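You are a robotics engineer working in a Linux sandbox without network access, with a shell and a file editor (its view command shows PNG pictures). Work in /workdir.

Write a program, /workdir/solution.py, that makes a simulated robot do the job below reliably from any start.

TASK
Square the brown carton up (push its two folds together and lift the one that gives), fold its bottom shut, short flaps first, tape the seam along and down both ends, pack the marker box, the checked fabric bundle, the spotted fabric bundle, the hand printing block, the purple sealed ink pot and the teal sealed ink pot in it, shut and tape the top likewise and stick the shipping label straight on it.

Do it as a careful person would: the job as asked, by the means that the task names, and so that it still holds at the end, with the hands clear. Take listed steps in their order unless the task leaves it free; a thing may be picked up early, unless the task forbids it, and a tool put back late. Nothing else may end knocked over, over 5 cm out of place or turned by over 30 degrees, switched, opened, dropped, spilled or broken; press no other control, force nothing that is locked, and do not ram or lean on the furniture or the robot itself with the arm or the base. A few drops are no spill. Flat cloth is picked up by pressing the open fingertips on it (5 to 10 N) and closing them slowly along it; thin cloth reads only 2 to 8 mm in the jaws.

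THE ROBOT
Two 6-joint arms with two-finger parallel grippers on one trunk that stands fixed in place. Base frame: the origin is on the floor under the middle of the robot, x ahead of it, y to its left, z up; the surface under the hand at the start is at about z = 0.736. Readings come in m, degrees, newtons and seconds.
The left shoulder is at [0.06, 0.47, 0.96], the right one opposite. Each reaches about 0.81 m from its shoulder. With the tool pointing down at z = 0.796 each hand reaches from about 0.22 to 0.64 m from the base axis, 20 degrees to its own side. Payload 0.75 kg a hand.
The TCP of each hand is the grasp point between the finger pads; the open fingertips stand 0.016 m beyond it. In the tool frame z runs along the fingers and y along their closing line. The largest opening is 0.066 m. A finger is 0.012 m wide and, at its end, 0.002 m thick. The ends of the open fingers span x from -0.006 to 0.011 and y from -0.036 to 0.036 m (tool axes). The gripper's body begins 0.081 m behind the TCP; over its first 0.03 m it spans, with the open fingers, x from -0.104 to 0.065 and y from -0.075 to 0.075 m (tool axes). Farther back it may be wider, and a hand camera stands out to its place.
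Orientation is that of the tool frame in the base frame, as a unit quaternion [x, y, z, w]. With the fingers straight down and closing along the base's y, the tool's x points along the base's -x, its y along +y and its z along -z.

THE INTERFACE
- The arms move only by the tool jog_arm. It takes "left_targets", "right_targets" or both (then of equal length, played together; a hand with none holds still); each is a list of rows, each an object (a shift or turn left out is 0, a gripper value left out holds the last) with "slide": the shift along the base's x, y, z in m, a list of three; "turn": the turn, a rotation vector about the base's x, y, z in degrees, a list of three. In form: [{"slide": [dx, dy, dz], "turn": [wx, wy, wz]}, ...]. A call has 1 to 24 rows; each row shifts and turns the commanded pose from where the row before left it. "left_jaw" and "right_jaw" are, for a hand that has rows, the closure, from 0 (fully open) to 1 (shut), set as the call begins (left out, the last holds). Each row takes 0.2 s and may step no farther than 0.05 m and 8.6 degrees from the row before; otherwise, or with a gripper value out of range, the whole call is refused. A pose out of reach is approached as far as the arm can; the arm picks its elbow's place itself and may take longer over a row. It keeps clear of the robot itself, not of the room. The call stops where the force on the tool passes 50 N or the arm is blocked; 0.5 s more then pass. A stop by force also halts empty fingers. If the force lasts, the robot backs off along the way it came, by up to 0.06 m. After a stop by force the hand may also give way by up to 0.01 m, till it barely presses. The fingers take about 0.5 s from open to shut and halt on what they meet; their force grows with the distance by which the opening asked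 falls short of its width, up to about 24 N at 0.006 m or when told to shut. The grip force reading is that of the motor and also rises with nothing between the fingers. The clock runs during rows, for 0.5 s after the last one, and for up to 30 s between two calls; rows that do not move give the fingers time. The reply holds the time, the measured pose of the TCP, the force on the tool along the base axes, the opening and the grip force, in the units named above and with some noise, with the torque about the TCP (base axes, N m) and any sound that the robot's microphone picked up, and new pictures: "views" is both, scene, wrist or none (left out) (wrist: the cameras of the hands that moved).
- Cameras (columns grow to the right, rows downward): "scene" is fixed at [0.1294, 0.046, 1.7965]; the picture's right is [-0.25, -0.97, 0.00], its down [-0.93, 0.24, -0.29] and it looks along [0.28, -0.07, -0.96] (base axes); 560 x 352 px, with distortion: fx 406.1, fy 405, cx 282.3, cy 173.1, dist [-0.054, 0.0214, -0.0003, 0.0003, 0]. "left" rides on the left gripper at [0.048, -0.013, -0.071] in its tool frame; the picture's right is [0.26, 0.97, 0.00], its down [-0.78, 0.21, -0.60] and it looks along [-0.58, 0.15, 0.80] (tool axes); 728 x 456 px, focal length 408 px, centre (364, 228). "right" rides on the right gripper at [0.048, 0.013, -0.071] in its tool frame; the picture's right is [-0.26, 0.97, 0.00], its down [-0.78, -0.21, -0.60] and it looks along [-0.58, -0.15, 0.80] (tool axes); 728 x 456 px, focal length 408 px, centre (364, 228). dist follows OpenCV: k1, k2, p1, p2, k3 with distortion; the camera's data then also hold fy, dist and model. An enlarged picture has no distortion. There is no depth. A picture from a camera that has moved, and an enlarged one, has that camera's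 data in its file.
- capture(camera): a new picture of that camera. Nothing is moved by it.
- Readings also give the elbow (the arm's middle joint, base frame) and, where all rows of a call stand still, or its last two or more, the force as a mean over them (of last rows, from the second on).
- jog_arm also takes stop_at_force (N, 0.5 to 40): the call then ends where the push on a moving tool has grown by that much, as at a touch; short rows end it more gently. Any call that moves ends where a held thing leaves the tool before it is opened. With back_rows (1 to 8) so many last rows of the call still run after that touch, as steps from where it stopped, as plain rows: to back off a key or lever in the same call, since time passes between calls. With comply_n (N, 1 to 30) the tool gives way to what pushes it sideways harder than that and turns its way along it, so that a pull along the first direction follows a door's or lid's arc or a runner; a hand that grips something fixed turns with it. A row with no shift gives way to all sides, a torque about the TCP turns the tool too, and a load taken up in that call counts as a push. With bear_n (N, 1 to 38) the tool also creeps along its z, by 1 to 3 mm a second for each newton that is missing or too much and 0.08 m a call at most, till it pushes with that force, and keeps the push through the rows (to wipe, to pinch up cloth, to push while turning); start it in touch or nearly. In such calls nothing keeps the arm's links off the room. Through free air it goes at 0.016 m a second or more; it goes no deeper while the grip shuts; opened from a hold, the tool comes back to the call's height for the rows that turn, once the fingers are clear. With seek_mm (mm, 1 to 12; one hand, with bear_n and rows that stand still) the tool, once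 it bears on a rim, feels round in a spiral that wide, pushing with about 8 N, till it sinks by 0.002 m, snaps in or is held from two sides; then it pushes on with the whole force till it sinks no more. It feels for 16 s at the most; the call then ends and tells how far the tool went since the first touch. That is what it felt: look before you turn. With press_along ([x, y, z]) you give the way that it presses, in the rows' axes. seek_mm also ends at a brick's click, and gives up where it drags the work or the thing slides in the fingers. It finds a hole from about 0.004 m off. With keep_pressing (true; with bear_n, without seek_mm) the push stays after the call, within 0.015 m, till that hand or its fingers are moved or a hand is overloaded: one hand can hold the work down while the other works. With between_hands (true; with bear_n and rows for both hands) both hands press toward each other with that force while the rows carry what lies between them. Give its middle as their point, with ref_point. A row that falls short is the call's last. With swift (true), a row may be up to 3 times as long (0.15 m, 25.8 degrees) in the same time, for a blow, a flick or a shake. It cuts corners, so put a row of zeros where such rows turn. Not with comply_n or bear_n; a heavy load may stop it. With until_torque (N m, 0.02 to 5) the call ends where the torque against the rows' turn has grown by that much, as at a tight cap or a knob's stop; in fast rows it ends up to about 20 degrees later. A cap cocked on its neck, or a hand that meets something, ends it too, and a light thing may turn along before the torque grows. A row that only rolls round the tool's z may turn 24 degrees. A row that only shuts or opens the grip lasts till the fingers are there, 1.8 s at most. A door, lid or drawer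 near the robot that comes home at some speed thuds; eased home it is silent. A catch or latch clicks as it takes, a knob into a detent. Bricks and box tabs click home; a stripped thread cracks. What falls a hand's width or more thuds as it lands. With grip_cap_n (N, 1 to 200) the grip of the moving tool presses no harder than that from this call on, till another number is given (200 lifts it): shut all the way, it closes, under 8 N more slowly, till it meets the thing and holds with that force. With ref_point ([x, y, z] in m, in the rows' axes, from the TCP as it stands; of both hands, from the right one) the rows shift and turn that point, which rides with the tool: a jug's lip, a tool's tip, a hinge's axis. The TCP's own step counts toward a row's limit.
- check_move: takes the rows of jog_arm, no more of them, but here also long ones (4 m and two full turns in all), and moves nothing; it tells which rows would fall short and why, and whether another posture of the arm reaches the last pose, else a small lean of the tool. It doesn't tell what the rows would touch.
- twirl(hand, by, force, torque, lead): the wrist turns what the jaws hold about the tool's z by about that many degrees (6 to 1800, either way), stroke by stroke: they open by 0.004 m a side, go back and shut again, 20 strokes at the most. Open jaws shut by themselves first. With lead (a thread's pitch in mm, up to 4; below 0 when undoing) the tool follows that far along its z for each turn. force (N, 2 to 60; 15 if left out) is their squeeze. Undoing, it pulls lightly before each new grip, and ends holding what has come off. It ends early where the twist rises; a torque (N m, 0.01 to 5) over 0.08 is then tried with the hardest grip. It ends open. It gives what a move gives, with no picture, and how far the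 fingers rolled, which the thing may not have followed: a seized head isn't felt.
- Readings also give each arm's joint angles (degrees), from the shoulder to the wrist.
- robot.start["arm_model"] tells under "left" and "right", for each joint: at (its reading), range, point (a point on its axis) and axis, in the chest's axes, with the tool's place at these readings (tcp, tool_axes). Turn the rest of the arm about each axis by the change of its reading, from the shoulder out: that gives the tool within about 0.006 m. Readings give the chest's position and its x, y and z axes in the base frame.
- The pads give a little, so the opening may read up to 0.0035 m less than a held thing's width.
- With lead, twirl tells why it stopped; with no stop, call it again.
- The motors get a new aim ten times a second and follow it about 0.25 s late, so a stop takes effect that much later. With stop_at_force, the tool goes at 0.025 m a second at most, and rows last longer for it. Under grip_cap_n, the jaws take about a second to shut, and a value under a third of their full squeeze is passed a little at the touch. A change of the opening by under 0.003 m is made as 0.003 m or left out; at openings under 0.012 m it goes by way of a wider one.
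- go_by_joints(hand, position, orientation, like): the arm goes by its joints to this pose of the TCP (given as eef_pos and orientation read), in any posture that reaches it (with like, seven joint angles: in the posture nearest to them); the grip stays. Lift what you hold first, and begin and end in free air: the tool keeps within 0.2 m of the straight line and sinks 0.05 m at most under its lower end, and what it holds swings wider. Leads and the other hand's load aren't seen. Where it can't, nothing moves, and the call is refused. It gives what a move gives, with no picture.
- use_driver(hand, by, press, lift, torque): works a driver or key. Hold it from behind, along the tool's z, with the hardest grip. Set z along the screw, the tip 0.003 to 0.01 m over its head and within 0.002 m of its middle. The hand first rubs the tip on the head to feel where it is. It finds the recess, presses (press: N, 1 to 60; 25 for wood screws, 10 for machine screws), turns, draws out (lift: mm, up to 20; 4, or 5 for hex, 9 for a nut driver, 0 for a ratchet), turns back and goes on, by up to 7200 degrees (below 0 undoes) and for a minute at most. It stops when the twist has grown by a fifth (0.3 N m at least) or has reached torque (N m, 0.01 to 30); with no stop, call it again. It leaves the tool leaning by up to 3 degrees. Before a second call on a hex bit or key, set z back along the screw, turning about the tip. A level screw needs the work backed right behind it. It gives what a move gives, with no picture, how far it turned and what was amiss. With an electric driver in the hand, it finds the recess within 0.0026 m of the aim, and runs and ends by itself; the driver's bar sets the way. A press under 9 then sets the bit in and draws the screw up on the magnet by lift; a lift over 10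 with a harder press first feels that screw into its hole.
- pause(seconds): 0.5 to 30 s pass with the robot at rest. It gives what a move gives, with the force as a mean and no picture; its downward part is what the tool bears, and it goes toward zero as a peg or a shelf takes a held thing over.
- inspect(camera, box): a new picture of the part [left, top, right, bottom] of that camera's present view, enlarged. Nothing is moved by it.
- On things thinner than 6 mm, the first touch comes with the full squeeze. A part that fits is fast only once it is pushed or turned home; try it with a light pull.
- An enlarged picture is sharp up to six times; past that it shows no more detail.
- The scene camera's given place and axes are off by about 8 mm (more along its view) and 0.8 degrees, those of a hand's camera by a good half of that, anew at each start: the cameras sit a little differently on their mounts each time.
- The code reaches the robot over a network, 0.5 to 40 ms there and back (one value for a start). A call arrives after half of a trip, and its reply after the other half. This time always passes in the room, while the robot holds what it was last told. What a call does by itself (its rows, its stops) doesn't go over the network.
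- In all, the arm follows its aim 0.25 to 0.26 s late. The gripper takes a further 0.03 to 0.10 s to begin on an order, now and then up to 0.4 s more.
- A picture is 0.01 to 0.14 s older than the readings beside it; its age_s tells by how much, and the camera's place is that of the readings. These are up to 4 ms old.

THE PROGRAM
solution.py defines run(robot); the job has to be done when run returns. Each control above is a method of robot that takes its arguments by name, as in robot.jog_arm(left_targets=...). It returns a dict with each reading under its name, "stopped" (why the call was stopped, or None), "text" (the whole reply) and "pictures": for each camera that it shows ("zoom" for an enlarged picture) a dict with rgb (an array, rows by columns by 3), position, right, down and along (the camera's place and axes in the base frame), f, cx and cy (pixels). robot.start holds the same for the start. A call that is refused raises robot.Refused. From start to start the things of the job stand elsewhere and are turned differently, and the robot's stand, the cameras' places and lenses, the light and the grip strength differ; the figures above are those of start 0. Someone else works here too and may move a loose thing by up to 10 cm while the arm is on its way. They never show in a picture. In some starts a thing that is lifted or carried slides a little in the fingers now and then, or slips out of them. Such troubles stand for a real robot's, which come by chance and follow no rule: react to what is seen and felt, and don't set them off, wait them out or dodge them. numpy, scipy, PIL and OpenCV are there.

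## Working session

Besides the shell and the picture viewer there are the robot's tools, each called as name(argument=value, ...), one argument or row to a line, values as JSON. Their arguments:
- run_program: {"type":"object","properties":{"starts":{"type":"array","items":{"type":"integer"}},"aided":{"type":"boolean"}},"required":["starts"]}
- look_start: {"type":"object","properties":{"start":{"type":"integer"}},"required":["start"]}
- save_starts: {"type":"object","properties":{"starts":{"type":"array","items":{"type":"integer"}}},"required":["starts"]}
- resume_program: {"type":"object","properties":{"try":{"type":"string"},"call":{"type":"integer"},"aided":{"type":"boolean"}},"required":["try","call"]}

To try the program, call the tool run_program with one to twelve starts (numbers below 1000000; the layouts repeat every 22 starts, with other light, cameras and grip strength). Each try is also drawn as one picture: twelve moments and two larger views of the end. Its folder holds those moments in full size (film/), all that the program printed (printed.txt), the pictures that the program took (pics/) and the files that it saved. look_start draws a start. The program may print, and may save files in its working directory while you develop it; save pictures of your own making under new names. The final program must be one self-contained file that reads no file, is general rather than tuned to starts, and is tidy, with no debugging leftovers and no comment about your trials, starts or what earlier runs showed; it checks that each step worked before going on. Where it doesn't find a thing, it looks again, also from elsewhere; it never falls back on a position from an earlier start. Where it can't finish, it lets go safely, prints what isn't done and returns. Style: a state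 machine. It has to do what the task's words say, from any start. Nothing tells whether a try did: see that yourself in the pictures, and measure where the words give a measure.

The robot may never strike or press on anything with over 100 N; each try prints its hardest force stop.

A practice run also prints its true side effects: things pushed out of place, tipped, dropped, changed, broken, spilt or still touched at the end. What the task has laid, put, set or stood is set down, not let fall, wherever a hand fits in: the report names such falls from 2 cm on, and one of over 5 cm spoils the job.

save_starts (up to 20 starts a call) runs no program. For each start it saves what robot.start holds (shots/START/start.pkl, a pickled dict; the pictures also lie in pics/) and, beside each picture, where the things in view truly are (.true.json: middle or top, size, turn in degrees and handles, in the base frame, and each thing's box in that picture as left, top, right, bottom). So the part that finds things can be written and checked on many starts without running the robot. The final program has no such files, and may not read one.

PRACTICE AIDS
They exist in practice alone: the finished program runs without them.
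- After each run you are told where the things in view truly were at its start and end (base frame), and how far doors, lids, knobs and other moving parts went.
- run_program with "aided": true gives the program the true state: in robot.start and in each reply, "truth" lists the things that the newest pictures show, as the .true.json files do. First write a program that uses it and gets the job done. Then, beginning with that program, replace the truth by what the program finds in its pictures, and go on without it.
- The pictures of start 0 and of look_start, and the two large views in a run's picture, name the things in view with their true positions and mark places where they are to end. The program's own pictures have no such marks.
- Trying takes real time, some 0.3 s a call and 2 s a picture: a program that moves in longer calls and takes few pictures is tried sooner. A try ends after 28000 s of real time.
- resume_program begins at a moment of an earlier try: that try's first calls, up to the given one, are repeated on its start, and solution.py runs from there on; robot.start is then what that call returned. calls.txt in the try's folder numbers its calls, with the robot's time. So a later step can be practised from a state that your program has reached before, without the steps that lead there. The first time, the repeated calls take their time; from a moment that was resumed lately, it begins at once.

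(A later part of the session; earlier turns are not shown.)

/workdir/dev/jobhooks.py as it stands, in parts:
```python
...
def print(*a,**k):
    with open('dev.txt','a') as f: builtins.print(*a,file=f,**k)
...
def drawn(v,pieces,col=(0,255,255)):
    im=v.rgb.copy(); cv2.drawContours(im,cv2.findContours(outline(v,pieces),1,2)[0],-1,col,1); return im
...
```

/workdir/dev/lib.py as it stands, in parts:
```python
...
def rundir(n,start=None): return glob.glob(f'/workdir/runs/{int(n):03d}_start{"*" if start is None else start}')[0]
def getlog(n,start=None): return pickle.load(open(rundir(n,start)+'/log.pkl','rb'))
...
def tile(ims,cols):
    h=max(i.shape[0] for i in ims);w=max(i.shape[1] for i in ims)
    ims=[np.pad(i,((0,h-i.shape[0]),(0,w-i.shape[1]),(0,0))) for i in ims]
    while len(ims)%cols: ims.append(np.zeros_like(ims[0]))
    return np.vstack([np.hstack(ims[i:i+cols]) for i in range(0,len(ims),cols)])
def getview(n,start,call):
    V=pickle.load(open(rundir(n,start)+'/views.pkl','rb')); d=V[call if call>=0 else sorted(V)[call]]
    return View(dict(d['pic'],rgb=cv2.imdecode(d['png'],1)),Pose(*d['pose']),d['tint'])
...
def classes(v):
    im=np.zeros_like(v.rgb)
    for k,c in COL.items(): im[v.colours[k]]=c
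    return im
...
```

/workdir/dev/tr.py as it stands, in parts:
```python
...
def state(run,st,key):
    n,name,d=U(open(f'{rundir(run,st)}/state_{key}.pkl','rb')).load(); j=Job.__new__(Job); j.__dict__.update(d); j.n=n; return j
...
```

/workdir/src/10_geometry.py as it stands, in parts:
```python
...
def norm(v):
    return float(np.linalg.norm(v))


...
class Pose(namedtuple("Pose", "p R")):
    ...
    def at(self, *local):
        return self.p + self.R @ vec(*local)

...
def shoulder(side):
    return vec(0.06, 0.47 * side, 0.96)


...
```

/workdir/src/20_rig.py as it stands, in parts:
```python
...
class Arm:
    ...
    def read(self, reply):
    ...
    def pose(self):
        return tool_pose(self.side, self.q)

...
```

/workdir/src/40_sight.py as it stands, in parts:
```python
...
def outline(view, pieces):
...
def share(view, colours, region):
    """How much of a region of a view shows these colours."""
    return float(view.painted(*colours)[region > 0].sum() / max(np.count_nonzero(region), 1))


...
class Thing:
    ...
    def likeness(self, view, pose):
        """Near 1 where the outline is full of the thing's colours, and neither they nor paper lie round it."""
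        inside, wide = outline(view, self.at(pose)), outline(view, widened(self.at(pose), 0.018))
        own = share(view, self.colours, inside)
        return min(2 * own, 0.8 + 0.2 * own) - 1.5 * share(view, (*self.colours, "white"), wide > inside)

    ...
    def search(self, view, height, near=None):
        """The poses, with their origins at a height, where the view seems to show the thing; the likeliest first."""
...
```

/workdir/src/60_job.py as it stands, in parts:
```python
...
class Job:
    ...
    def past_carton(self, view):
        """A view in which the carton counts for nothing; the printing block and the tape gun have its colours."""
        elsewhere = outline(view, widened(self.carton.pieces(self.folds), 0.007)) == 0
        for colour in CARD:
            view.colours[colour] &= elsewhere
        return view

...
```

```bash
cd /workdir && cat dev/tr.py dev/jobhooks.py; cat tmp/v1.py; sed -n 1,10p src/20_rig.py;  sed -n '/^class Rig/,$p' src/20_rig.py
```

```text
exec(open('/workdir/dev/lib.py').read())
class U(pickle.Unpickler):
    def persistent_load(s,n): return globals().get(n)
def state(run,st,key):
    n,name,d=U(open(f'{rundir(run,st)}/state_{key}.pkl','rb')).load(); j=Job.__new__(Job); j.__dict__.update(d); j.n=n; return j
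def trace(run,st,key,count,hands='lr',skip=0,frame=None):
    j=state(run,st,key); S=frame or j.carton.pose; L=[e for e in getlog(run,st) if j.n+skip<e['n']<=j.n+skip+count]
    for e in L:
        if 'q' not in e or e['name'] in('inspect','capture'): continue
        s=f"{e['n']}"
        for n,side in (('left',1),('right',-1)):
            if n[0] not in hands: continue
            P,G=tool_pose(side,e['q'][n]),tool_pose(side,e['goal'][n]); i=lambda v:' '.join(str(int(round(x))) for x in v)
            s+=f" | {n[0]} tip {i(S.local(P.at(*TIP))*1000)} e {i((P.at(*TIP)-G.at(*TIP))@S.R*1000)} rot {i(turn_of(P.R@G.R.T)@S.R)} push {i(e['push'][n]@S.R)} F {i(-np.array(e['r'][n+'_ft_force'])@S.R)} op {e['r'][n+'_opening']*1000:.1f}"
        print(s,e['r'].get('heard') or '')
if __name__=='__main__' and len(sys.argv)>1:
    a=sys.argv; trace(int(a[1]),int(a[2]),a[3],int(a[4]),*(a[5:6] or ['lr']),*map(int,a[6:7]))


import pickle, glob, traceback
np.set_printoptions(precision=4,suppress=True,linewidth=200)
LOG=[]; RESUME=None; STOP=None; SNAPS=(); BASE=[0]
import builtins
def print(*a,**k):
    with open('dev.txt','a') as f: builtins.print(*a,file=f,**k)
def N(): return BASE[0]+len(LOG)
_call=Rig.call
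def _logged(self,control,**kw):
    try: r=_call(self,control,**kw)
    except Trouble:
        LOG.append(dict(n=N()+1,name=control,kw=kw,r={},pics={})); raise
    LOG.append(dict(n=N()+1,name=control,kw=kw,goal={a.name:a.goal_q for a in self.arms},q={a.name:a.q for a in self.arms},push={a.name:a.push for a in self.arms},
        r={k:v for k,v in r.items() if k!='pictures'},pics={k:{a:b for a,b in v.items() if a!='rgb'} for k,v in (r.get('pictures') or {}).items()}))
    if r.get('stopped'): print(N(),'STOPPED',r['stopped'][:100])
    for line in r.get('text','').split('\n'):
        if ('heard' in line and 'rip' not in line and 'snap' not in line) or 'short' in line: print(N(),'NOTE',line[:170])
    return r
Rig.call=_logged
VIEWS={}
_view=Rig.view_of
def _viewed(self,picture,arm=None):
    v=_view(self,picture,arm)
    if picture is not self.scene_picture and v.tint is not None:
        VIEWS[N()]=dict(pic={k:x for k,x in picture.items() if k!='rgb'},png=cv2.imencode('.png',v.rgb)[1],pose=tuple(v.pose),tint=v.tint,cam=arm.name if arm else 'zoom')
    return v
Rig.view_of=_viewed
LASTFIT=[None]; _fit=fit
def fit(*a,**k): LASTFIT[0]=_fit(*a,**k); return LASTFIT[0]
_sc=tape_contrast
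def tape_contrast(*a):
    c=_sc(*a); print(f'      contrast {c.min():.2f} {np.median(c):.2f}'); return c
def truths():
    for e in LOG[::-1]:
        if e['r'].get('truth'): return e['r']['truth']
    return []
def truth(name):
    for e in LOG[::-1]:
        for t in e['r'].get('truth') or []:
            if t['name']==name: return t
def wall():
    w=[x['now'] if 'back' not in x['name'] else 180-x['now'] for x in truths() if x['name'].endswith('wall')]; return w[0] if w else None
def flapstate(): return ' '.join(f"{x['name'].split()[2][0]}{x['name'].split()[3][0]}{x['now']:.0f}" for x in truths() if 'flap' in x['name'] and abs(x['now'])>2.5 and abs(x['now']-90)>0.7)
def cstat(job,tag=''):
    t=truth('brown carton'); c=job.carton
    if not t: return
    mine=min((c.pose.at(*(s*(HALF_WIDE*heading(c.corner-90)+X*BOARD/2)+UP*(c.rim-WALL/2))) for s in (1,-1)),key=lambda p:norm(p-t['centre']))
    print(f"   {N()} {tag} seen {c.pose.p[:2].round(3)} {bearing(c.pose.R[:,1])-90:.0f} th {c.corner:.0f}/{wall() and round(wall())} err {np.round((mine-t['centre'])*1000)} {wrap(bearing(c.pose.R[:,1])-t['yaw'],180):.1f} t{t['tilt']} {flapstate()}")
def show(job,tag,*arms):
    for a in arms or job.rig.arms:
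        print(f'   {N()} {tag} {a.name[0]}',a.q.round(),'e',np.round((a.pose.p-a.goal.p)*1000,1),'F',np.round(job.rig.reply[a.name+'_ft_force']),'op',round(a.opening*1000,1))
def snap(job,name,centre=None,radius=0.24):
    v=job.rig.overlook(np.asarray(job.carton.middle if centre is None else centre,float),radius); cv2.imwrite(f's{N():03d}_{name}.png',v.rgb[:,:,::-1]); return v
def wsnap(job,name,arm):
    v=job.rig.look(arm); cv2.imwrite(f's{N():03d}_{name}.png',v.rgb[:,:,::-1]); return v
def lab(job,tag,arm=None):
    if arm: wsnap(job,'lw_'+tag,arm)
    B=job.label_place if job.right.goal.p[1]>-0.25 or tag=='done' else job.label.pose
    snap(job,'l_'+tag,B.p,0.12); t=truth('shipping label')
    if t: print('  ',N(),tag,np.round(B.local(t['centre'])*1000),round(wrap(t['yaw']+90-B.yaw,180)),t['tilt'],np.round((np.array(t['foot_top_z'])-B.p[2])*1000),'op',job.right.opening,'e',np.round((job.right.pose.p-job.right.goal.p)@B.R*1000))
def drawn(v,pieces,col=(0,255,255)):
    im=v.rgb.copy(); cv2.drawContours(im,cv2.findContours(outline(v,pieces),1,2)[0],-1,col,1); return im
class _P(pickle.Pickler):
    def persistent_id(s,o):
        if o is ROBOT: return 'ROBOT'
        if isinstance(o,type) and globals().get(o.__name__) is o and o is not Counter: return o.__name__
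class _U(pickle.Unpickler):
    def persistent_load(s,n): return globals()[n]
class DevJob(Job):
    def step(self,state):
        name=state.__name__; self.count=getattr(self,'count',Counter()); key=f'{name}{self.count[name] or ""}'
        with open(f'state_{key}.pkl','wb') as f: _P(f).dump((N(),name,self.__dict__))
        self.count[name]+=1
        print(f'== {N()} {key} t={self.rig.reply["clock"]:.0f} k={self.crease_strength:.2f}')
        if STOP and (key in STOP.split() or 'review' in key and 'REVIEW' in STOP): return None
        after=super().step(state)
        if SNAPS=='all' or name in SNAPS or after is None:
            if self.carton: snap(self,key); print('      ',flapstate())
        return after
    def see_carton(self,*a,**k):
        try: return super().see_carton(*a,**k)
        finally: cstat(self)
    def see_lying_carton(self,*a,**k):
        try: return super().see_lying_carton(*a,**k)
        finally: cstat(self)
    def see_flat_carton(self,*a,**k):
        try: return super().see_flat_carton(*a,**k)
        finally: cstat(self)
    def check_carton(self,view,pieces):
        region=outline(view,pieces); print(f'      card {share(view,CARD,region):.2f} hid {hidden(view,pieces,view.arms):.2f} table {share(view,("table",),region):.3f}',end=''); super().check_carton(view,pieces)
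    def hidden_share(self,v,thing,pose):
        h=super().hidden_share(v,thing,pose)
        if h>0.1: print(f'    {thing.name[:6]} hidden {h:.2f}')
        return h
    def pick_up_gun(self):
        try: return super().pick_up_gun()
        finally:
            d=VIEWS[max(VIEWS)]
            if d['cam']=='right': print('   red',round(View(dict(d['pic'],rgb=cv2.imdecode(d['png'],1)),None,d['tint']).painted('red').mean(),2))
    def see_gun_in_hand(self):
        super().see_gun_in_hand(); t=truth('red tape gun')
        if t: print('   gun err',np.round((self.right.pose.then(self.gun_in_hand).local(t['centre'])-(-0.1415,0.0505,-0.002))*1000),t['tilt'])
    def confirm(self,thing,v,*a):
        p=thing.refine([v],thing.pose)
        ts=[t for t in truths() if t['name'][-7:]==thing.name[-7:]]; t=min(ts,key=lambda t:norm(t['centre']-p.p),default=None); off=vec(-0.1415,0.0505,0)*(thing.name=='tape gun')
        if t: print('   ',thing.name[:6],'scene',((thing.pose.local(t['centre'])-off)*1000).round()[:2],round(wrap(thing.pose.yaw-t['yaw'],90)),'hand',((p.local(t['centre'])-off)*1000).round()[:2],round(wrap(p.yaw-t['yaw'],90)),f'sh {share(v,thing.colours,outline(v,thing.at(p))):.2f}')
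        return super().confirm(thing,v,*a)
    def confirm_carton(self,*a):
        try: super().confirm_carton(*a)
        finally: print('    cc',(LASTFIT[0]*(1000,1000,1)).round(1))
    def see_label_in_hand(self):
        try: return super().see_label_in_hand()
        finally: print('    lh',(LASTFIT[0]*(1000,1000,1)).round(1))
    def check_label(self):
        try: return super().check_label()
        finally: lab(self,'done')
    def stow_good(self):
        after=super().stow_good(); self.rig.overlook(self.carton.middle,0.2)
        print('    in:',*[f"{t['name'][:4]} {(self.carton.pose.local(t['centre'])*1000).round()} {t.get('tilt')}" for t in truths() if 'carton' not in t['name'] and np.abs(self.carton.pose.local(t['centre'])).max()<0.12],flapstate())
        return after
    def lay_tape(self,*a):
        n=N(); s=self.rig.sounds['snap']
        try: super().lay_tape(*a)
        finally: print(f'   {a[0]} rips {self.rips[a[0]]} snaps {self.rig.sounds["snap"]-s} calls {N()-n}',(self.carton.lid.local(self.right.pose.at(*self.gun_in_hand.p))*1000).round())
    def stands_at(self,site,*a):
        print(f'      site off {norm(level(self.carton.pose.p-site.p))*1000:.0f} {self.carton.pose.yaw-site.yaw:.0f}'); return super().stands_at(site,*a)
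    def press_lid(self,arm):
        try: super().press_lid(arm)
        finally: print(f'      lid {arm.name[0]} lag',(arm.lag()*1000).round())
    def feel_table(self,poses):
        t=self.table; super().feel_table(poses); print(f"   table seen {t:.4f} felt {self.left.table:.4f} {self.right.table:.4f} edge {self.edge.p[0]:.3f} {self.edge.yaw:.0f}")
def run(robot):
    global ROBOT,RESUME
    ROBOT=robot
    try:
        if RESUME:
            if isinstance(RESUME,list):
                def off(r):
                    d=_U(open(f'/workdir/runs/{r[0]}/state_{r[1]}.pkl','rb')).load()[2]['rig'].reply
                    return sum(norm(np.subtract(d[k],robot.start[k])) for k in ('left_eef_pos','right_eef_pos'))+0.0005*abs(d['clock']-robot.start['clock'])
                RESUME=min(RESUME,key=off); print(RESUME)
            job=DevJob.__new__(DevJob)
            BASE[0],name,d=_U(open(f'/workdir/runs/{RESUME[0]}/state_{RESUME[1]}.pkl','rb')).load(); d.setdefault('levered',name in ('carry_over','fold_front','fold_back')); d['gun'].pieces=tape_gun().pieces; job.__dict__.update(d)
            if 'patch' in globals(): patch(job)
            state=getattr(job,RESUME[2] if len(RESUME)>2 else name)
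            while state: state=job.step(state)
        else: job=DevJob(robot); job.run()
        with open('state_end.pkl','wb') as f: _P(f).dump((N(),'end',job.__dict__))
        print('end',N())
    except Exception: print(traceback.format_exc()[-900:])
    finally: pickle.dump(LOG,open('log.pkl','wb')); pickle.dump(VIEWS,open('views.pkl','wb'))
exec(open('/workdir/dev/cv.py').read())
fs=[]
for x in sys.argv[3:]:
    run,st,n=map(int,x.split('_')); V=pickle.load(open(f'/workdir/runs/{run}_start{st}/views.pkl','rb')); n=min(k for k in V if k>=n)
    cv2.imwrite(f'/workdir/tmp/v_{st}_{n}.png',getview(run,st,n).rgb[:,:,::-1]); fs.append(f'/workdir/tmp/v_{st}_{n}.png')
import os; os.system(f'python3 /workdir/montage.py /workdir/tmp/m.png {sys.argv[1]} {sys.argv[2]} '+' '.join(fs))


# ----------------------------------------------------------------- cameras

# Colours are log(red / green) and log(blue / green), less the same of the table's top.
PALETTE = {"table": (0, 0), "grey": (0.13, 0.1), "card": (0.34, -0.2), "tape": (0.55, -0.8), "red": (1.1, 0),
           "blue": (-0.47, 0.58), "teal": (-0.5, 0.16), "purple": (0.38, 0.62), "pink": (0.42, 0.25),
           "green": (-0.3, -0.3), "lilac": (0.22, 0.35)}


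class Rig:
    """The robot, moved and seen in true coordinates."""

    ROW_TIME, MAX_ROWS, MAX_SLIDE, MAX_TURN = 0.2, 24, 0.049, 8.5

    def __init__(self, robot):
        self.robot = robot
        self.left, self.right = self.arms = Arm("left", 1), Arm("right", -1)
        self.scene_error, self.scene_tint = np.zeros(6), None
        self.scene_picture = robot.start["pictures"]["scene"]
        self.reply, self.sounds, self.longest_slide = None, Counter(), self.MAX_SLIDE
        self.note(robot.start)
        view = self.view_of(self.scene_picture)
        for arm in self.arms:
            arm.rest()
            if hidden(view, [WORKING_PLACE], arm_pieces(arm.side, READY)) > 0.2:
                arm.parked = FOLDED

    def note(self, reply):
        self.sounds.update((reply.get("heard") or "").split(", "))
        if "left_eef_pos" in reply:
            self.reply = reply
            for arm in self.arms:
                arm.read(reply)

    def call(self, control, **arguments):
        try:
            reply = getattr(self.robot, control)(**arguments)
        except self.robot.Refused as refusal:
            raise Trouble(f"{control} was refused: {refusal}") from refusal
        self.note(reply)
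        return reply

    def drive(self, arms, control, **arguments):
        """A call that moves arms. If it fails, they are left aiming at where they stand; after a stop, both are,
        and the next moves are gentle."""
        try:
            reply = self.call(control, **arguments)
            if reply["stopped"]:
                arms, self.longest_slide = self.arms, 0.007
                raise Trouble(reply["stopped"])
            if "out of reach" in reply["text"]:
                raise Trouble("a pose was out of reach")
        except Trouble:
            for arm in arms:
                arm.rest()
            raise

    def go_by_joints(self, arm, q):
        """Go to a posture through free air; afterwards the robot's aim is known exactly."""
        arm.aim = arm.aims([q])[0]
        self.drive([arm], "go_by_joints", hand=arm.name, position=arm.aim.p.tolist(), like=np.insert(q, 2, 0).tolist(),
                   orientation=Rotation.from_matrix(arm.aim.R).as_quat().tolist())

    def cross(self, arm, track, **options):
        """Play a joint track in free air; where the wrist passes through straight, only going by joints works."""
        track = np.vstack([arm.goal_q, track])
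        bend = track[:, 4] * np.sign(track[-1, 4])
        if bend.min() < 0:
            before = max(np.flatnonzero(bend < -12), default=0)
            after = min(np.flatnonzero(bend > 12), default=len(track) - 1)
            self.play({arm: track[:before + 1]}, **options)
            self.go_by_joints(arm, track[after])
            track = track[after:]
        self.play({arm: track}, **options)

    def play(self, tracks, jaws=None, **options):
        """Play joint tracks of equal length, a row for each entry; `jaws` gives openings."""
        for arm in tracks.keys() & (jaws or {}):
            arm.jaw, options[arm.name + "_jaw"] = jaws[arm], 1 - jaws[arm] / WIDE
        aims = subdivided({arm: [arm.aim] + arm.aims(track) for arm, track in tracks.items()},
                          self.longest_slide, self.MAX_TURN)
        self.longest_slide = min(1.2 * self.longest_slide, self.MAX_SLIDE)
        length = len(next(iter(aims.values())))
        for part in np.array_split(np.arange(length), math.ceil(length / self.MAX_ROWS)):
            rows = {arm.name + "_targets": [arm.row_to(aims[arm][i]) for i in part] for arm in tracks}
            self.drive(tracks, "jog_arm", **rows, **options)

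    def pace(self, speed):
        """The shift and the turn of a row at a speed."""
        return speed * self.ROW_TIME, float(np.clip(speed * self.ROW_TIME * 230, 2, 7))

    def move(self, paths, speed=0.15, **options):
        """Take each hand straight to a pose, or through a list of poses; all hands keep step."""
        paths = {arm: [arm.goal] + ([path] if isinstance(path, Pose) else list(path)) for arm, path in paths.items()}
        tracks = {arm: [arm.goal_q] for arm in paths}
        for arm, poses in subdivided(paths, *self.pace(speed)).items():
            for pose in poses:
                q, margin = joints_for(arm.side, pose, tracks[arm][-1])
                if margin < 0:
                    raise Trouble(f"the {arm.name} hand cannot reach {np.round(pose.p, 2)}")
                tracks[arm].append(q)
        self.play(evened(tracks), **options)

    def swing(self, postures, speed=0.2, **options):
        """Take each arm to a posture by even turns of its joints."""
        rows = 1
        for arm, q in postures.items():
            if (q < JOINT_RANGE[:, 0]).any() or (q > JOINT_RANGE[:, 1]).any() or q[2] < 20:
                raise Trouble(f"the {arm.name} arm cannot take the posture {np.round(q)}")
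            if arm.goal_q[1] < -60 and q is not READY:
                self.swing({arm: READY})
            if q[4] * arm.goal_q[4] < 0:
                straight = arm.goal_q + (q - arm.goal_q) * arm.goal_q[4] / (arm.goal_q[4] - q[4])
                bent = vec(0, 0, 0, 0, math.copysign(12, q[4]), 0)
                self.swing({arm: straight - bent}, speed, **options)
                self.go_by_joints(arm, straight + bent)
            way = {arm: [tool_pose(arm.side, q) for q in np.linspace(arm.goal_q, q, 3)]}
            rows = max(rows, len(subdivided(way, *self.pace(speed))[arm]), math.ceil(np.abs(q - arm.goal_q).max() / 8))
        self.play({arm: np.linspace(arm.goal_q, q, rows + 1)[1:] for arm, q in postures.items()}, **options)

    def park(self, *arms):
        """Take arms out of the way, and out of the scene camera's sight."""
        for arm in arms:
            arm.relax()
        self.swing(dict.fromkeys(arms, READY))
        for arm in arms:
            if (arm.parked != READY).any():
                self.swing({arm: arm.parked})

    def hold(self, *arms, rows=1, **options):
        self.play({arm: [arm.goal_q] * rows for arm in arms}, **options)

    def grip(self, openings, **options):
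        self.hold(*openings, rows=3, jaws=openings, **options)

    def settle(self, *arms, within=0.0012, tries=3, gain=0.85):
        """Trim the aim of hands that stand in free air until they are where they were sent."""
        for _ in range(tries):
            off = [arm for arm in arms if norm(arm.lag()) > within]
            if not off:
                return
            for arm in off:
                arm.correct(gain)
            self.hold(*off)

    def view_of(self, picture, arm=None):
        stated = stated_pose(picture)
        others = [piece for other in self.arms if other is not arm for piece in arm_pieces(other.side, other.q)]
        if arm is None:
            return View(picture, scene_camera(stated, self.scene_error), self.scene_tint, others)
        own = [arm.pose.points(finger) for finger in fingers(arm.opening)]
        return View(picture, hand_camera(arm.side, arm.read_q, stated, arm.error), arm.tint, others + own)

    def look(self, arm):
        return self.view_of(self.call("capture", camera=arm.name)["pictures"][arm.name], arm)

    def enlarge(self, centre, radius):
        """The scene camera's picture of what lies within a radius of a point, as the robot gives it."""
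        whole = self.view_of(self.scene_picture)
        size = vec(*whole.rgb.shape[1::-1])
        half = np.minimum(whole.f[0] * radius / norm(centre - whole.pose.p) * size / size[1], size / 2)
        middle = np.clip(whole.project(centre), half, size - half)
        box = [int(round(v)) for v in (*(middle - half), *(middle + half))]
        return self.call("inspect", camera="scene", box=box)["pictures"]["zoom"]

    def overlook(self, centre, radius):
        return self.view_of(self.enlarge(centre, radius))
```

```bash
cd /workdir && cat dev/lib.py | head -40; sed -n 100,125p runs/144_start1037/dev.txt; echo; sed -n 66,90p runs/144_start1047/dev.txt; echo; sed -n 70,95p runs/144_start1052/dev.txt
```

```text
import glob as _g
exec(''.join(open(f).read() for f in sorted(_g.glob('/workdir/src/*.py'))))
import json,pickle,glob,os,sys,time
np.set_printoptions(precision=4,suppress=True,linewidth=200)
def rundir(n,start=None): return glob.glob(f'/workdir/runs/{int(n):03d}_start{"*" if start is None else start}')[0]
def getlog(n,start=None): return pickle.load(open(rundir(n,start)+'/log.pkl','rb'))
def out(im,name='m'): cv2.imwrite(f'/workdir/tmp/{name}.png',np.ascontiguousarray(im[:,:,::-1]))
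def loadpic(f):
    f=f[:-4] if f.endswith('.png') else f
    p=json.load(open(f+'.json'))
    p={k:(np.array(v) if isinstance(v,list) else v) for k,v in p.items()}
    p['rgb']=cv2.imread(f+'.png')[:,:,::-1].copy()
    return p
def tile(ims,cols):
    h=max(i.shape[0] for i in ims);w=max(i.shape[1] for i in ims)
    ims=[np.pad(i,((0,h-i.shape[0]),(0,w-i.shape[1]),(0,0))) for i in ims]
    while len(ims)%cols: ims.append(np.zeros_like(ims[0]))
    return np.vstack([np.hstack(ims[i:i+cols]) for i in range(0,len(ims),cols)])
def getview(n,start,call):
    V=pickle.load(open(rundir(n,start)+'/views.pkl','rb')); d=V[call if call>=0 else sorted(V)[call]]
    return View(dict(d['pic'],rgb=cv2.imdecode(d['png'],1)),Pose(*d['pose']),d['tint'])
COL=dict(table=(0,90,0),grey=(90,90,90),card=(200,140,60),tape=(255,200,0),red=(255,0,0),blue=(0,0,255),teal=(0,200,200),purple=(160,0,255),pink=(255,120,200),green=(0,255,0),lilac=(200,180,255),white=(255,255,255))
def classes(v):
    im=np.zeros_like(v.rgb)
    for k,c in COL.items(): im[v.colours[k]]=c
    return im
def drawn(v,pieces,col=(0,255,255),im=None):
    im=v.rgb.copy() if im is None else im
    cv2.drawContours(im,cv2.findContours(outline(v,pieces),1,2)[0],-1,col,1); return im
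== 480 take_good t=688 k=0.59
      card 0.97 hid 0.00 table 0.024   481  seen [ 0.386 -0.001] 2 th 90/None err [ 3. -3.  1.] -0.3 t90 
      site off 2 -0
== 483 draw_good_near t=688 k=0.59
    marker scene [3. 5.] -1 hand [0. 2.] 1 sh 0.63
== 503 take_good1 t=720 k=0.59
      card 0.97 hid 0.00 table 0.023   504  seen [ 0.386 -0.002] 2 th 90/None err [ 3. -3.  1.] -0.1 t90 
      site off 2 -0
    marker scene [-5. -2.] 0 hand [ 0. -0.] 2 sh 0.63
== 515 stow_good t=736 k=0.59
    cc [-0.6  1.4  0.2]
    in: mark [ 36. -54.  18.] 0 
== 530 next_good t=767 k=0.59
== 530 take_good2 t=767 k=0.59
      card 0.90 hid 0.00 table 0.023   531  seen [ 0.386 -0.001] 2 th 90/None err [ 3. -3.  1.] -0.0 t90 
      site off 2 -0
take_good: the checked fabric bundle is not to be seen
== 551 review_good t=796 k=0.59
      card 0.90 hid 0.00 table 0.024   554  seen [ 0.386 -0.001] 2 th 90/None err [ 3. -3.  1.] -0.0 t90 
      site off 2 -0
== 554 take_good3 t=798 k=0.59
      card 0.90 hid 0.00 table 0.024   555  seen [ 0.386 -0.002] 2 th 90/None err [ 3. -3.  1.] -0.1 t90 
      site off 2 -0
take_good: the checked fabric bundle is not to be seen
== 575 review_good1 t=827 k=0.59
      card 0.90 hid 0.00 table 0.024   578  seen [ 0.386 -0.002] 2 th 90/None err [ 3. -3.  1.] -0.1 t90 

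    marker scene [-5. -1.] 2 hand [-4. -2.] 1 sh 0.64
== 379 stow_good t=572 k=0.66
    cc [-0.2 -0.2 -0. ]
    in: mark [ 35. -59.  16.] 0 
== 397 next_good t=606 k=0.66
== 397 take_good1 t=606 k=0.66
      card 0.96 hid 0.00 table 0.014   398  seen [0.421 0.019] 3 th 90/None err [5. 2. 2.] 0.8 t90 
      site off 2 1
    checke hidden 0.20
    checke scene [-43.  20.] -33 hand [27. 69.] -26 sh 0.00
take_good: the checked fabric bundle has been moved
== 404 review_good t=612 k=0.66
      card 0.96 hid 0.00 table 0.014   412  seen [0.421 0.019] 3 th 90/None err [5. 2. 2.] 0.8 t90 
      site off 2 1
== 412 take_good2 t=624 k=0.66
      card 0.96 hid 0.00 table 0.014   413  seen [0.421 0.019] 3 th 90/None err [5. 2. 2.] 0.8 t90 
      site off 2 1
    checke hidden 0.20
    checke scene [-43.  21.] -33 hand [27. 69.] -26 sh 0.00
take_good: the checked fabric bundle has been moved
== 421 review_good1 t=632 k=0.66
      card 0.96 hid 0.00 table 0.014   429  seen [0.421 0.019] 3 th 90/None err [5. 2. 2.] 0.8 t90 
      site off 2 1
== 429 take_good3 t=645 k=0.66
      card 0.96 hid 0.00 table 0.014   430  seen [0.421 0.019] 3 th 90/None err [5. 2. 2.] 0.8 t90 

    marker scene [-3. -2.] 0 hand [-6. -3.] 1 sh 0.68
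== 405 take_good1 t=611 k=0.68
      card 0.97 hid 0.00 table 0.018   406  seen [ 0.388 -0.006] 2 th 90/None err [ 2. -3.  1.] 0.9 t90 
      site off 7 -0
    marker scene [ 4. -2.] 2 hand [ 6. -2.] 1 sh 0.66
== 420 stow_good t=631 k=0.68
    cc [ 0.3 -0.3  0.1]
    in: mark [ 34. -58.  18.] 0 
== 439 next_good t=664 k=0.68
== 439 take_good2 t=664 k=0.68
      card 0.96 hid 0.00 table 0.018   440  seen [ 0.388 -0.006] 2 th 90/None err [ 2. -3.  1.] 0.9 t90 
      site off 7 -0
    checke hidden 0.89
== 473 draw_good_near1 t=720 k=0.68
draw_good_near: the left hand cannot reach [0.36 0.04 0.98]
== 475 review_good t=728 k=0.68
      card 0.96 hid 0.00 table 0.018   483  seen [ 0.388 -0.006] 2 th 90/None err [ 2. -3.  1.] 0.9 t90 
      site off 6 -0
== 483 take_good3 t=740 k=0.68
      card 0.96 hid 0.00 table 0.018   484  seen [ 0.388 -0.006] 2 th 90/None err [ 2. -3.  1.] 0.9 t90 
      site off 6 -0
    checke hidden 0.82
== 496 draw_good_near2 t=751 k=0.68
draw_good_near: the left hand cannot reach [0.4  0.07 0.98]
== 498 review_good1 t=760 k=0.68
      card 0.96 hid 0.00 table 0.018   506  seen [ 0.388 -0.006] 2 th 90/None err [ 2. -3.  1.] 0.9 t90 
```

```bash
cd /workdir && cat > tmp/fb.py <<'EOF'
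exec(open('/workdir/dev/cv.py').read())
# usage: run st key goodindex calls...
ims=[]
for spec in sys.argv[1:]:
    run,st,key,gi,lo,hi=spec.split(':'); run,st,gi,lo,hi=map(int,(run,st,gi,lo,hi))
    j=state(run,st,key); g=(j.goods+[j.gun,j.label])[gi]
    V=pickle.load(open(f'{rundir(run,st)}/views.pkl','rb'))
    L=getlog(run,st); tr=None
    for e in L:
        if e['n']<=hi:
            for t in e['r'].get('truth') or []:
                if t['name'][-14:]==g.name[-14:] and g.name[:4] in t['name'] or (gi==6 and t['name']=='red tape gun'): tr=t
    print(spec,'last',g.pose.p.round(3),round(g.pose.yaw),'truth',tr and (tr['centre'],tr['yaw']))
    for n in sorted(V):
        if lo<=n<=hi:
            v=getview(run,st,n); v=j.past_carton(v)
            ps=g.search(v,g.pose.p[2],g.pose)
            print(' ',n,V[n]['cam'],'lik at last %.2f own %.2f'%(g.likeness(v,g.pose),share(v,g.colours,outline(v,g.at(g.pose)))),[(p.p[:2].round(3),round(p.yaw),round(g.likeness(v,p),2)) for p in ps])
            im=drawn(v,g.at(g.pose)); c=drawn(v,g.at(g.pose),im=classes(v))
            ims+=[cv2.resize(x,(480,300),interpolation=cv2.INTER_AREA) for x in (im,c)]
out(tile(ims,4))
EOF
python3 tmp/fb.py 144:1037:take_good2:1:532:536 144:1047:take_good1:1:399:400 144:1052:take_good2:1:441:444
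```

```text
144:1037:take_good2:1:532:536 last [0.518 0.437 0.74 ] -10 truth ([0.51, 0.44, 0.757], -100.0)
  532 zoom lik at last 0.00 own 0.00 []
  534 left lik at last 0.84 own 0.44 [(array([0.516, 0.433]), -11, 0.88)]
  536 zoom lik at last 0.90 own 0.51 [(array([0.518, 0.437]), -10, 0.9), (array([0.519, 0.438]), -9, 0.89)]
144:1047:take_good1:1:399:400 last [0.535 0.433 0.744] 1 truth ([0.533, 0.433, 0.758], -87.0)
  399 zoom lik at last 0.91 own 0.75 [(array([0.535, 0.433]), 3, 0.92), (array([0.536, 0.433]), 2, 0.92)]
  400 zoom lik at last 0.88 own 0.73 [(array([0.536, 0.433]), 3, 0.88)]
144:1052:take_good2:1:441:444 last [0.533 0.294 0.733] -1 truth ([0.536, 0.291, 0.75], -90.0)
  441 zoom lik at last 0.00 own 0.00 []
  444 left lik at last 0.00 own 0.00 []
```

View /workdir/tmp/m.png

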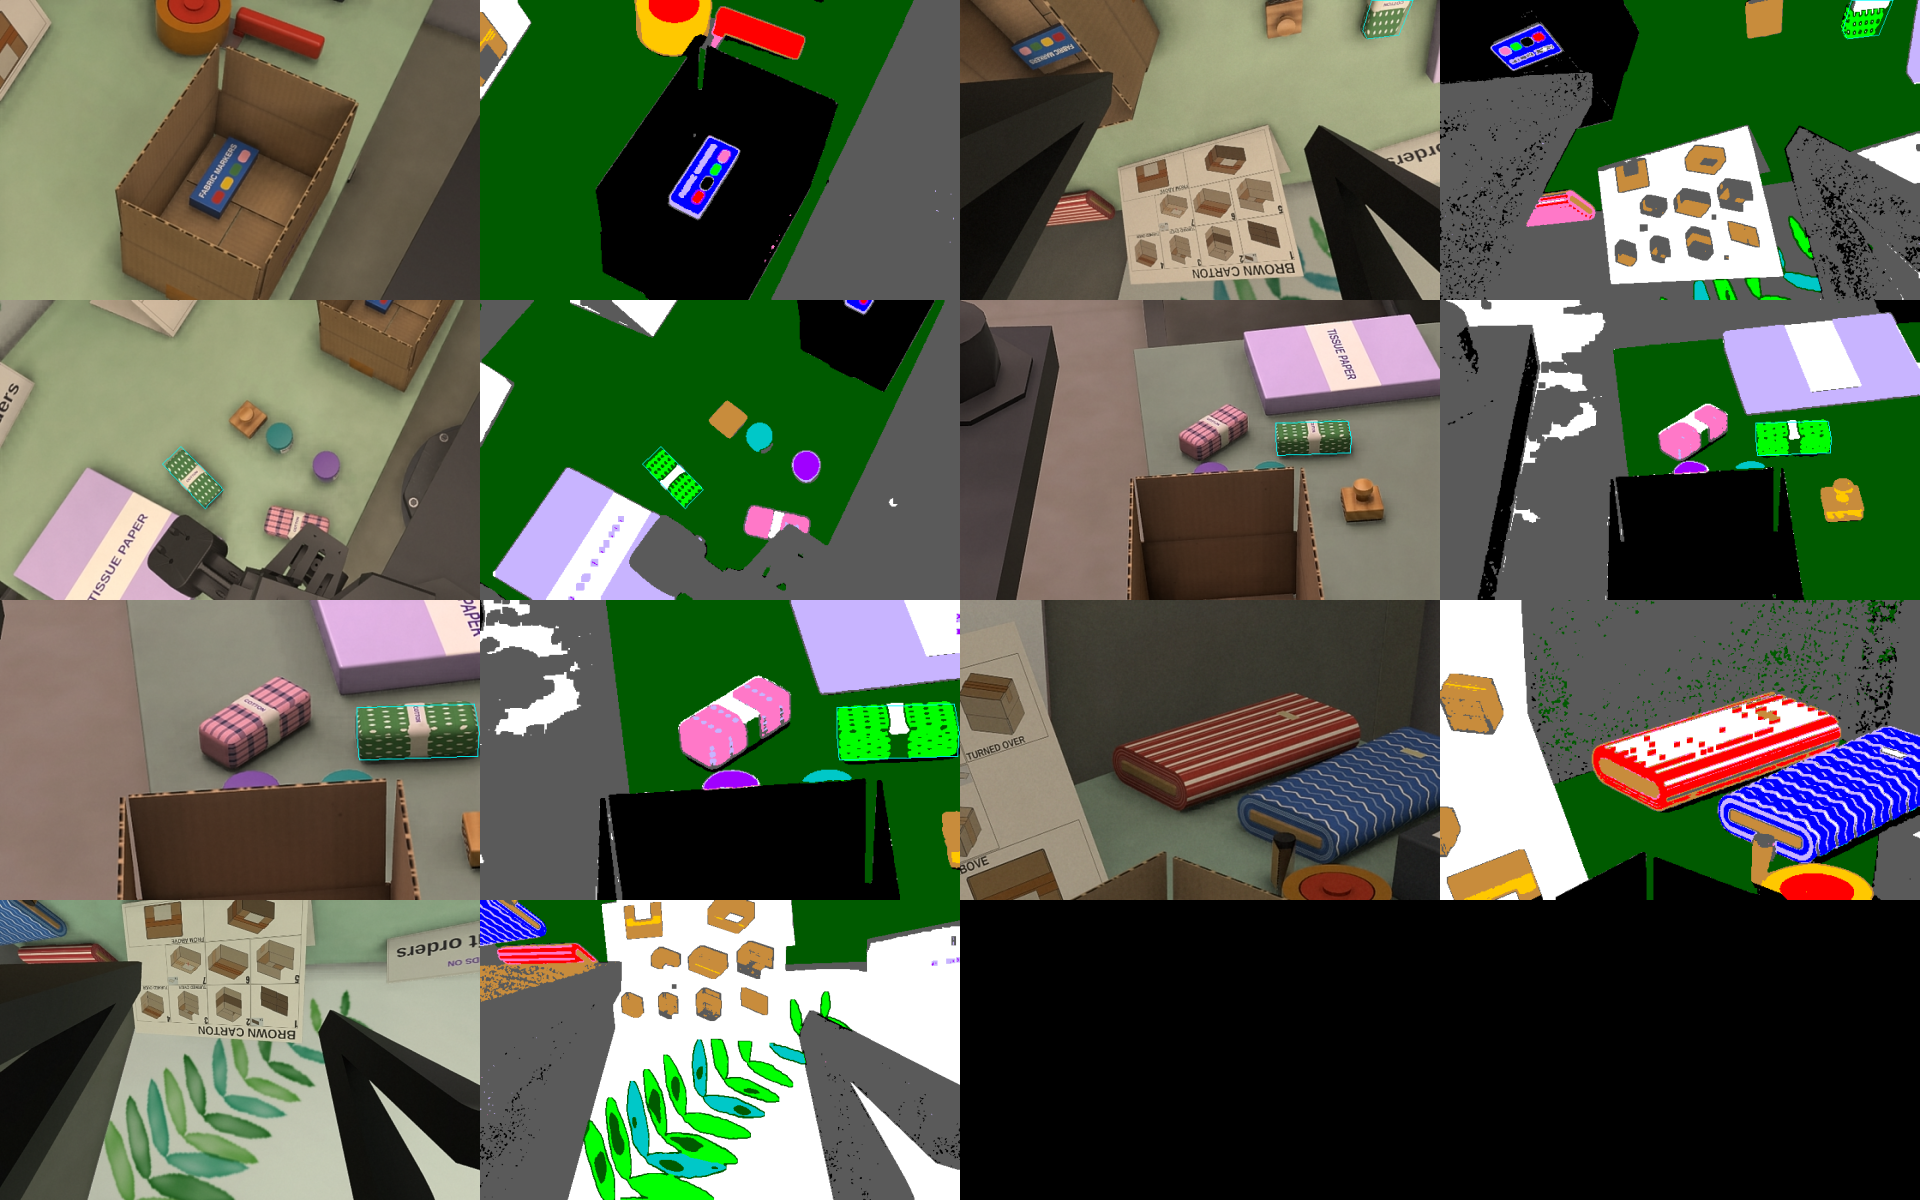

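```bash
cd /workdir && python3 tmp/fb.py 144:1047:take_good1:0:399:403 && cat > tmp/wh.py <<'EOF'
exec(open('/workdir/dev/cv.py').read())
from collections import defaultdict
D=defaultdict(list)
for f in glob.glob('/workdir/shots/*/pics/*scene.true.json'):
    T=json.load(open(f)); T=T if isinstance(T,list) else T.get('things',T)
    for t in T:
        if 'centre' in t: D[t['name']].append((*t['centre'],t.get('yaw',0)))
for n,v in D.items():
    v=np.array(v); s=1 if v[:,1].mean()>0 else -1; r=np.linalg.norm(v[:,:2]-shoulder(s)[:2],axis=1)
    print(f'{n[:30]:30} {len(v):4} x {v[:,0].min():.2f} {v[:,0].max():.2f} y {v[:,1].min():.2f} {v[:,1].max():.2f} r {r.min():.2f} {r.max():.2f}')
EOF
python3 tmp/wh.py
```

```text
144:1047:take_good1:0:399:403 last [0.389 0.404 0.744] -77 truth ([0.4, 0.452, 0.758], -44.0)
  399 zoom lik at last 0.66 own 0.48 [(array([0.39 , 0.406]), -79, 0.64)]
  400 zoom lik at last 0.65 own 0.45 [(array([0.39 , 0.404]), -77, 0.65)]
brown carton                    115 x 0.36 0.47 y -0.04 0.11 r 0.49 0.62
marker box                      120 x 0.57 0.69 y 0.17 0.39 r 0.54 0.66
checked fabric bundle           120 x 0.32 0.42 y 0.30 0.45 r 0.27 0.40
spotted fabric bundle           120 x 0.46 0.56 y 0.28 0.44 r 0.41 0.53
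hand printing block             120 x 0.46 0.59 y 0.15 0.31 r 0.44 0.61
sealed ink pot                  239 x 0.29 0.47 y 0.18 0.33 r 0.31 0.50
shipping label                  119 x 0.34 0.62 y -0.59 -0.43 r 0.29 0.56
brown carton back bottom flap   120 x 0.28 0.39 y -0.22 -0.07 r 0.38 0.50
brown carton back wall          120 x 0.37 0.49 y -0.21 -0.06 r 0.45 0.58
brown carton front bottom flap  120 x 0.27 0.37 y -0.05 0.10 r 0.46 0.59
brown carton left bottom flap   120 x 0.27 0.38 y -0.01 0.13 r 0.42 0.55
brown carton left wall          120 x 0.35 0.47 y -0.01 0.14 r 0.46 0.60
brown carton back top flap       93 x 0.46 0.58 y -0.20 -0.05 r 0.50 0.66
brown carton front top flap      86 x 0.45 0.56 y -0.03 0.12 r 0.54 0.69
brown carton left top flap       43 x 0.44 0.56 y 0.00 0.14 r 0.51 0.67
tissue paper pack                25 x 0.52 0.64 y 0.47 0.59 r 0.47 0.58
brown carton right bottom flap    1 x 0.34 0.34 y -0.19 -0.19 r 0.40 0.40
```

View /workdir/tmp/m.png

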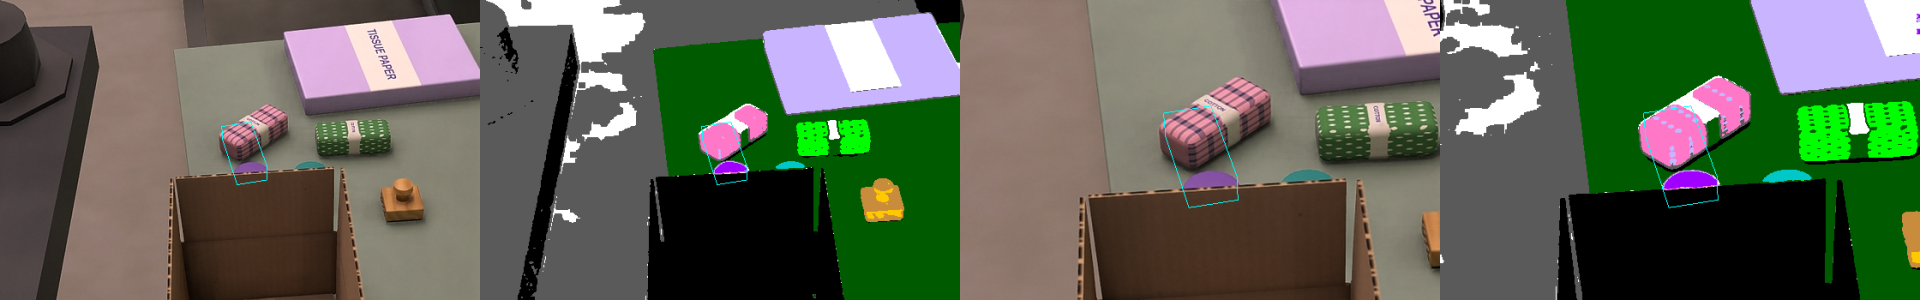

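```bash
cd /workdir && sed -n 30,40p runs/144_start52/dev.txt; sed -n 55,62p runs/144_start52/dev.txt; echo; sed -n 33,40p runs/144_start1037/dev.txt; echo; sed -n 140,150p runs/144_start1090/dev.txt; echo; sed -n 138,160p runs/144_start1095/dev.txt
```

```text
      card 0.79 hid 0.31 table 0.008   213  seen [ 0.415 -0.055] 48 th 90/89 err [ 2. -3.  1.] -0.2 t90 bb23 ft3
      lid l lag [-4. -4.  2.]
      card 0.78 hid 0.35 table 0.005   225  seen [ 0.414 -0.055] 48 th 90/89 err [ 2. -3.  1.] 0.3 t90 
      site off 3 -4
       
== 226 take_gun t=332 k=0.72
take_gun: the right arm cannot take the posture [  11.   79.   12.   31.  121. -131.]
== 233 review_flaps t=342 k=0.72
      lid l lag [-4. -3.  2.]
      card 0.78 hid 0.35 table 0.005   240  seen [ 0.414 -0.055] 48 th 90/89 err [ 2. -3.  1.] -0.0 t90 
      site off 3 -4
      site off 8 -2
== 360 steady_lid t=512 k=0.72
      lid l lag [-0. -2.  2.]
== 364 take_gun2 t=523 k=0.72
    tape g hidden 0.18
373 STOPPED stopped in row 4 (right hand): the force on the tool passed its limit at 60 N (the readings are from
take_gun: stopped in row 4 (right hand): the force on the tool passed its limit at 60 N (the readings are from after the stop); the commanded pose is now the measured one
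== 373 review_flaps2 t=534 k=0.72

      lid l lag [-4. -6.  4.]
      card 0.69 hid 0.37 table 0.006   242  seen [ 0.415 -0.051] 52 th 90/90 err [-1. -2. -1.] -0.8 t90 
      site off 6 0
       
== 243 take_gun t=357 k=0.59
    tape g hidden 0.50
take_gun: the right arm cannot take the posture [   8.   79.   12.   33.  119. -127.]
== 250 review_flaps t=367 k=0.59

      card 0.82 hid 0.36 table 0.017   736  seen [ 0.407 -0.041] 51 th 90/88 err [-2. -6.  3.] -0.6 t90 
      site off 9 -1
       
== 737 take_gun1 t=1154 k=0.65
    tape g hidden 0.89
    tape g scene [55. 33.] -43 hand [41. 24.] 37 sh 0.00
   red 0.01
take_gun: the tape gun has been moved
== 749 review_flaps1 t=1167 k=0.65
      lid l lag [-5. -6.  2.]
      card 0.82 hid 0.35 table 0.019   756  seen [ 0.407 -0.042] 51 th 90/88 err [-1. -6.  3.] -0.7 t90 

      lid l lag [-3. -5.  4.]
      card 0.87 hid 0.18 table 0.022   695  seen [ 0.409 -0.042] 54 th 90/89 err [ 0. -2.  1.] 0.0 t90 
      site off 7 2
       
== 696 take_gun1 t=1053 k=0.65
    tape g scene [ 0. 18.] 36 hand [-5.  1.] -3 sh 0.72
   red 0.03
take_gun: the tape gun has been moved
== 704 review_flaps t=1063 k=0.65
      lid l lag [-2. -5.  4.]
      card 0.87 hid 0.18 table 0.023   712  seen [ 0.407 -0.041] 55 th 90/89 err [-1. -2.  1.] 0.5 t90 
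      site off 8 2
== 712 take_gun2 t=1077 k=0.65
    tape g scene [ 1. 19.] 38 hand [-4.  2.] -3 sh 0.70
   red 0.03
take_gun: the tape gun has been moved
== 719 review_flaps1 t=1086 k=0.65
721 STOPPED stopped in row 1 (right hand): the force on the tool passed its limit at 50 N (the readings are from
review_flaps: stopped in row 1 (right hand): the force on the tool passed its limit at 50 N (the readings are from after the stop); the commanded pose is now the measured one
== 721 review_flaps2 t=1089 k=0.65
      card 0.72 hid 0.02 table 0.064   736  seen [ 0.408 -0.041] 53 th 90/None err [ 3. -5.  1.] -1.5 t90 
      site off 3 2
== 736 retake_back_flap t=1123 k=0.65
```

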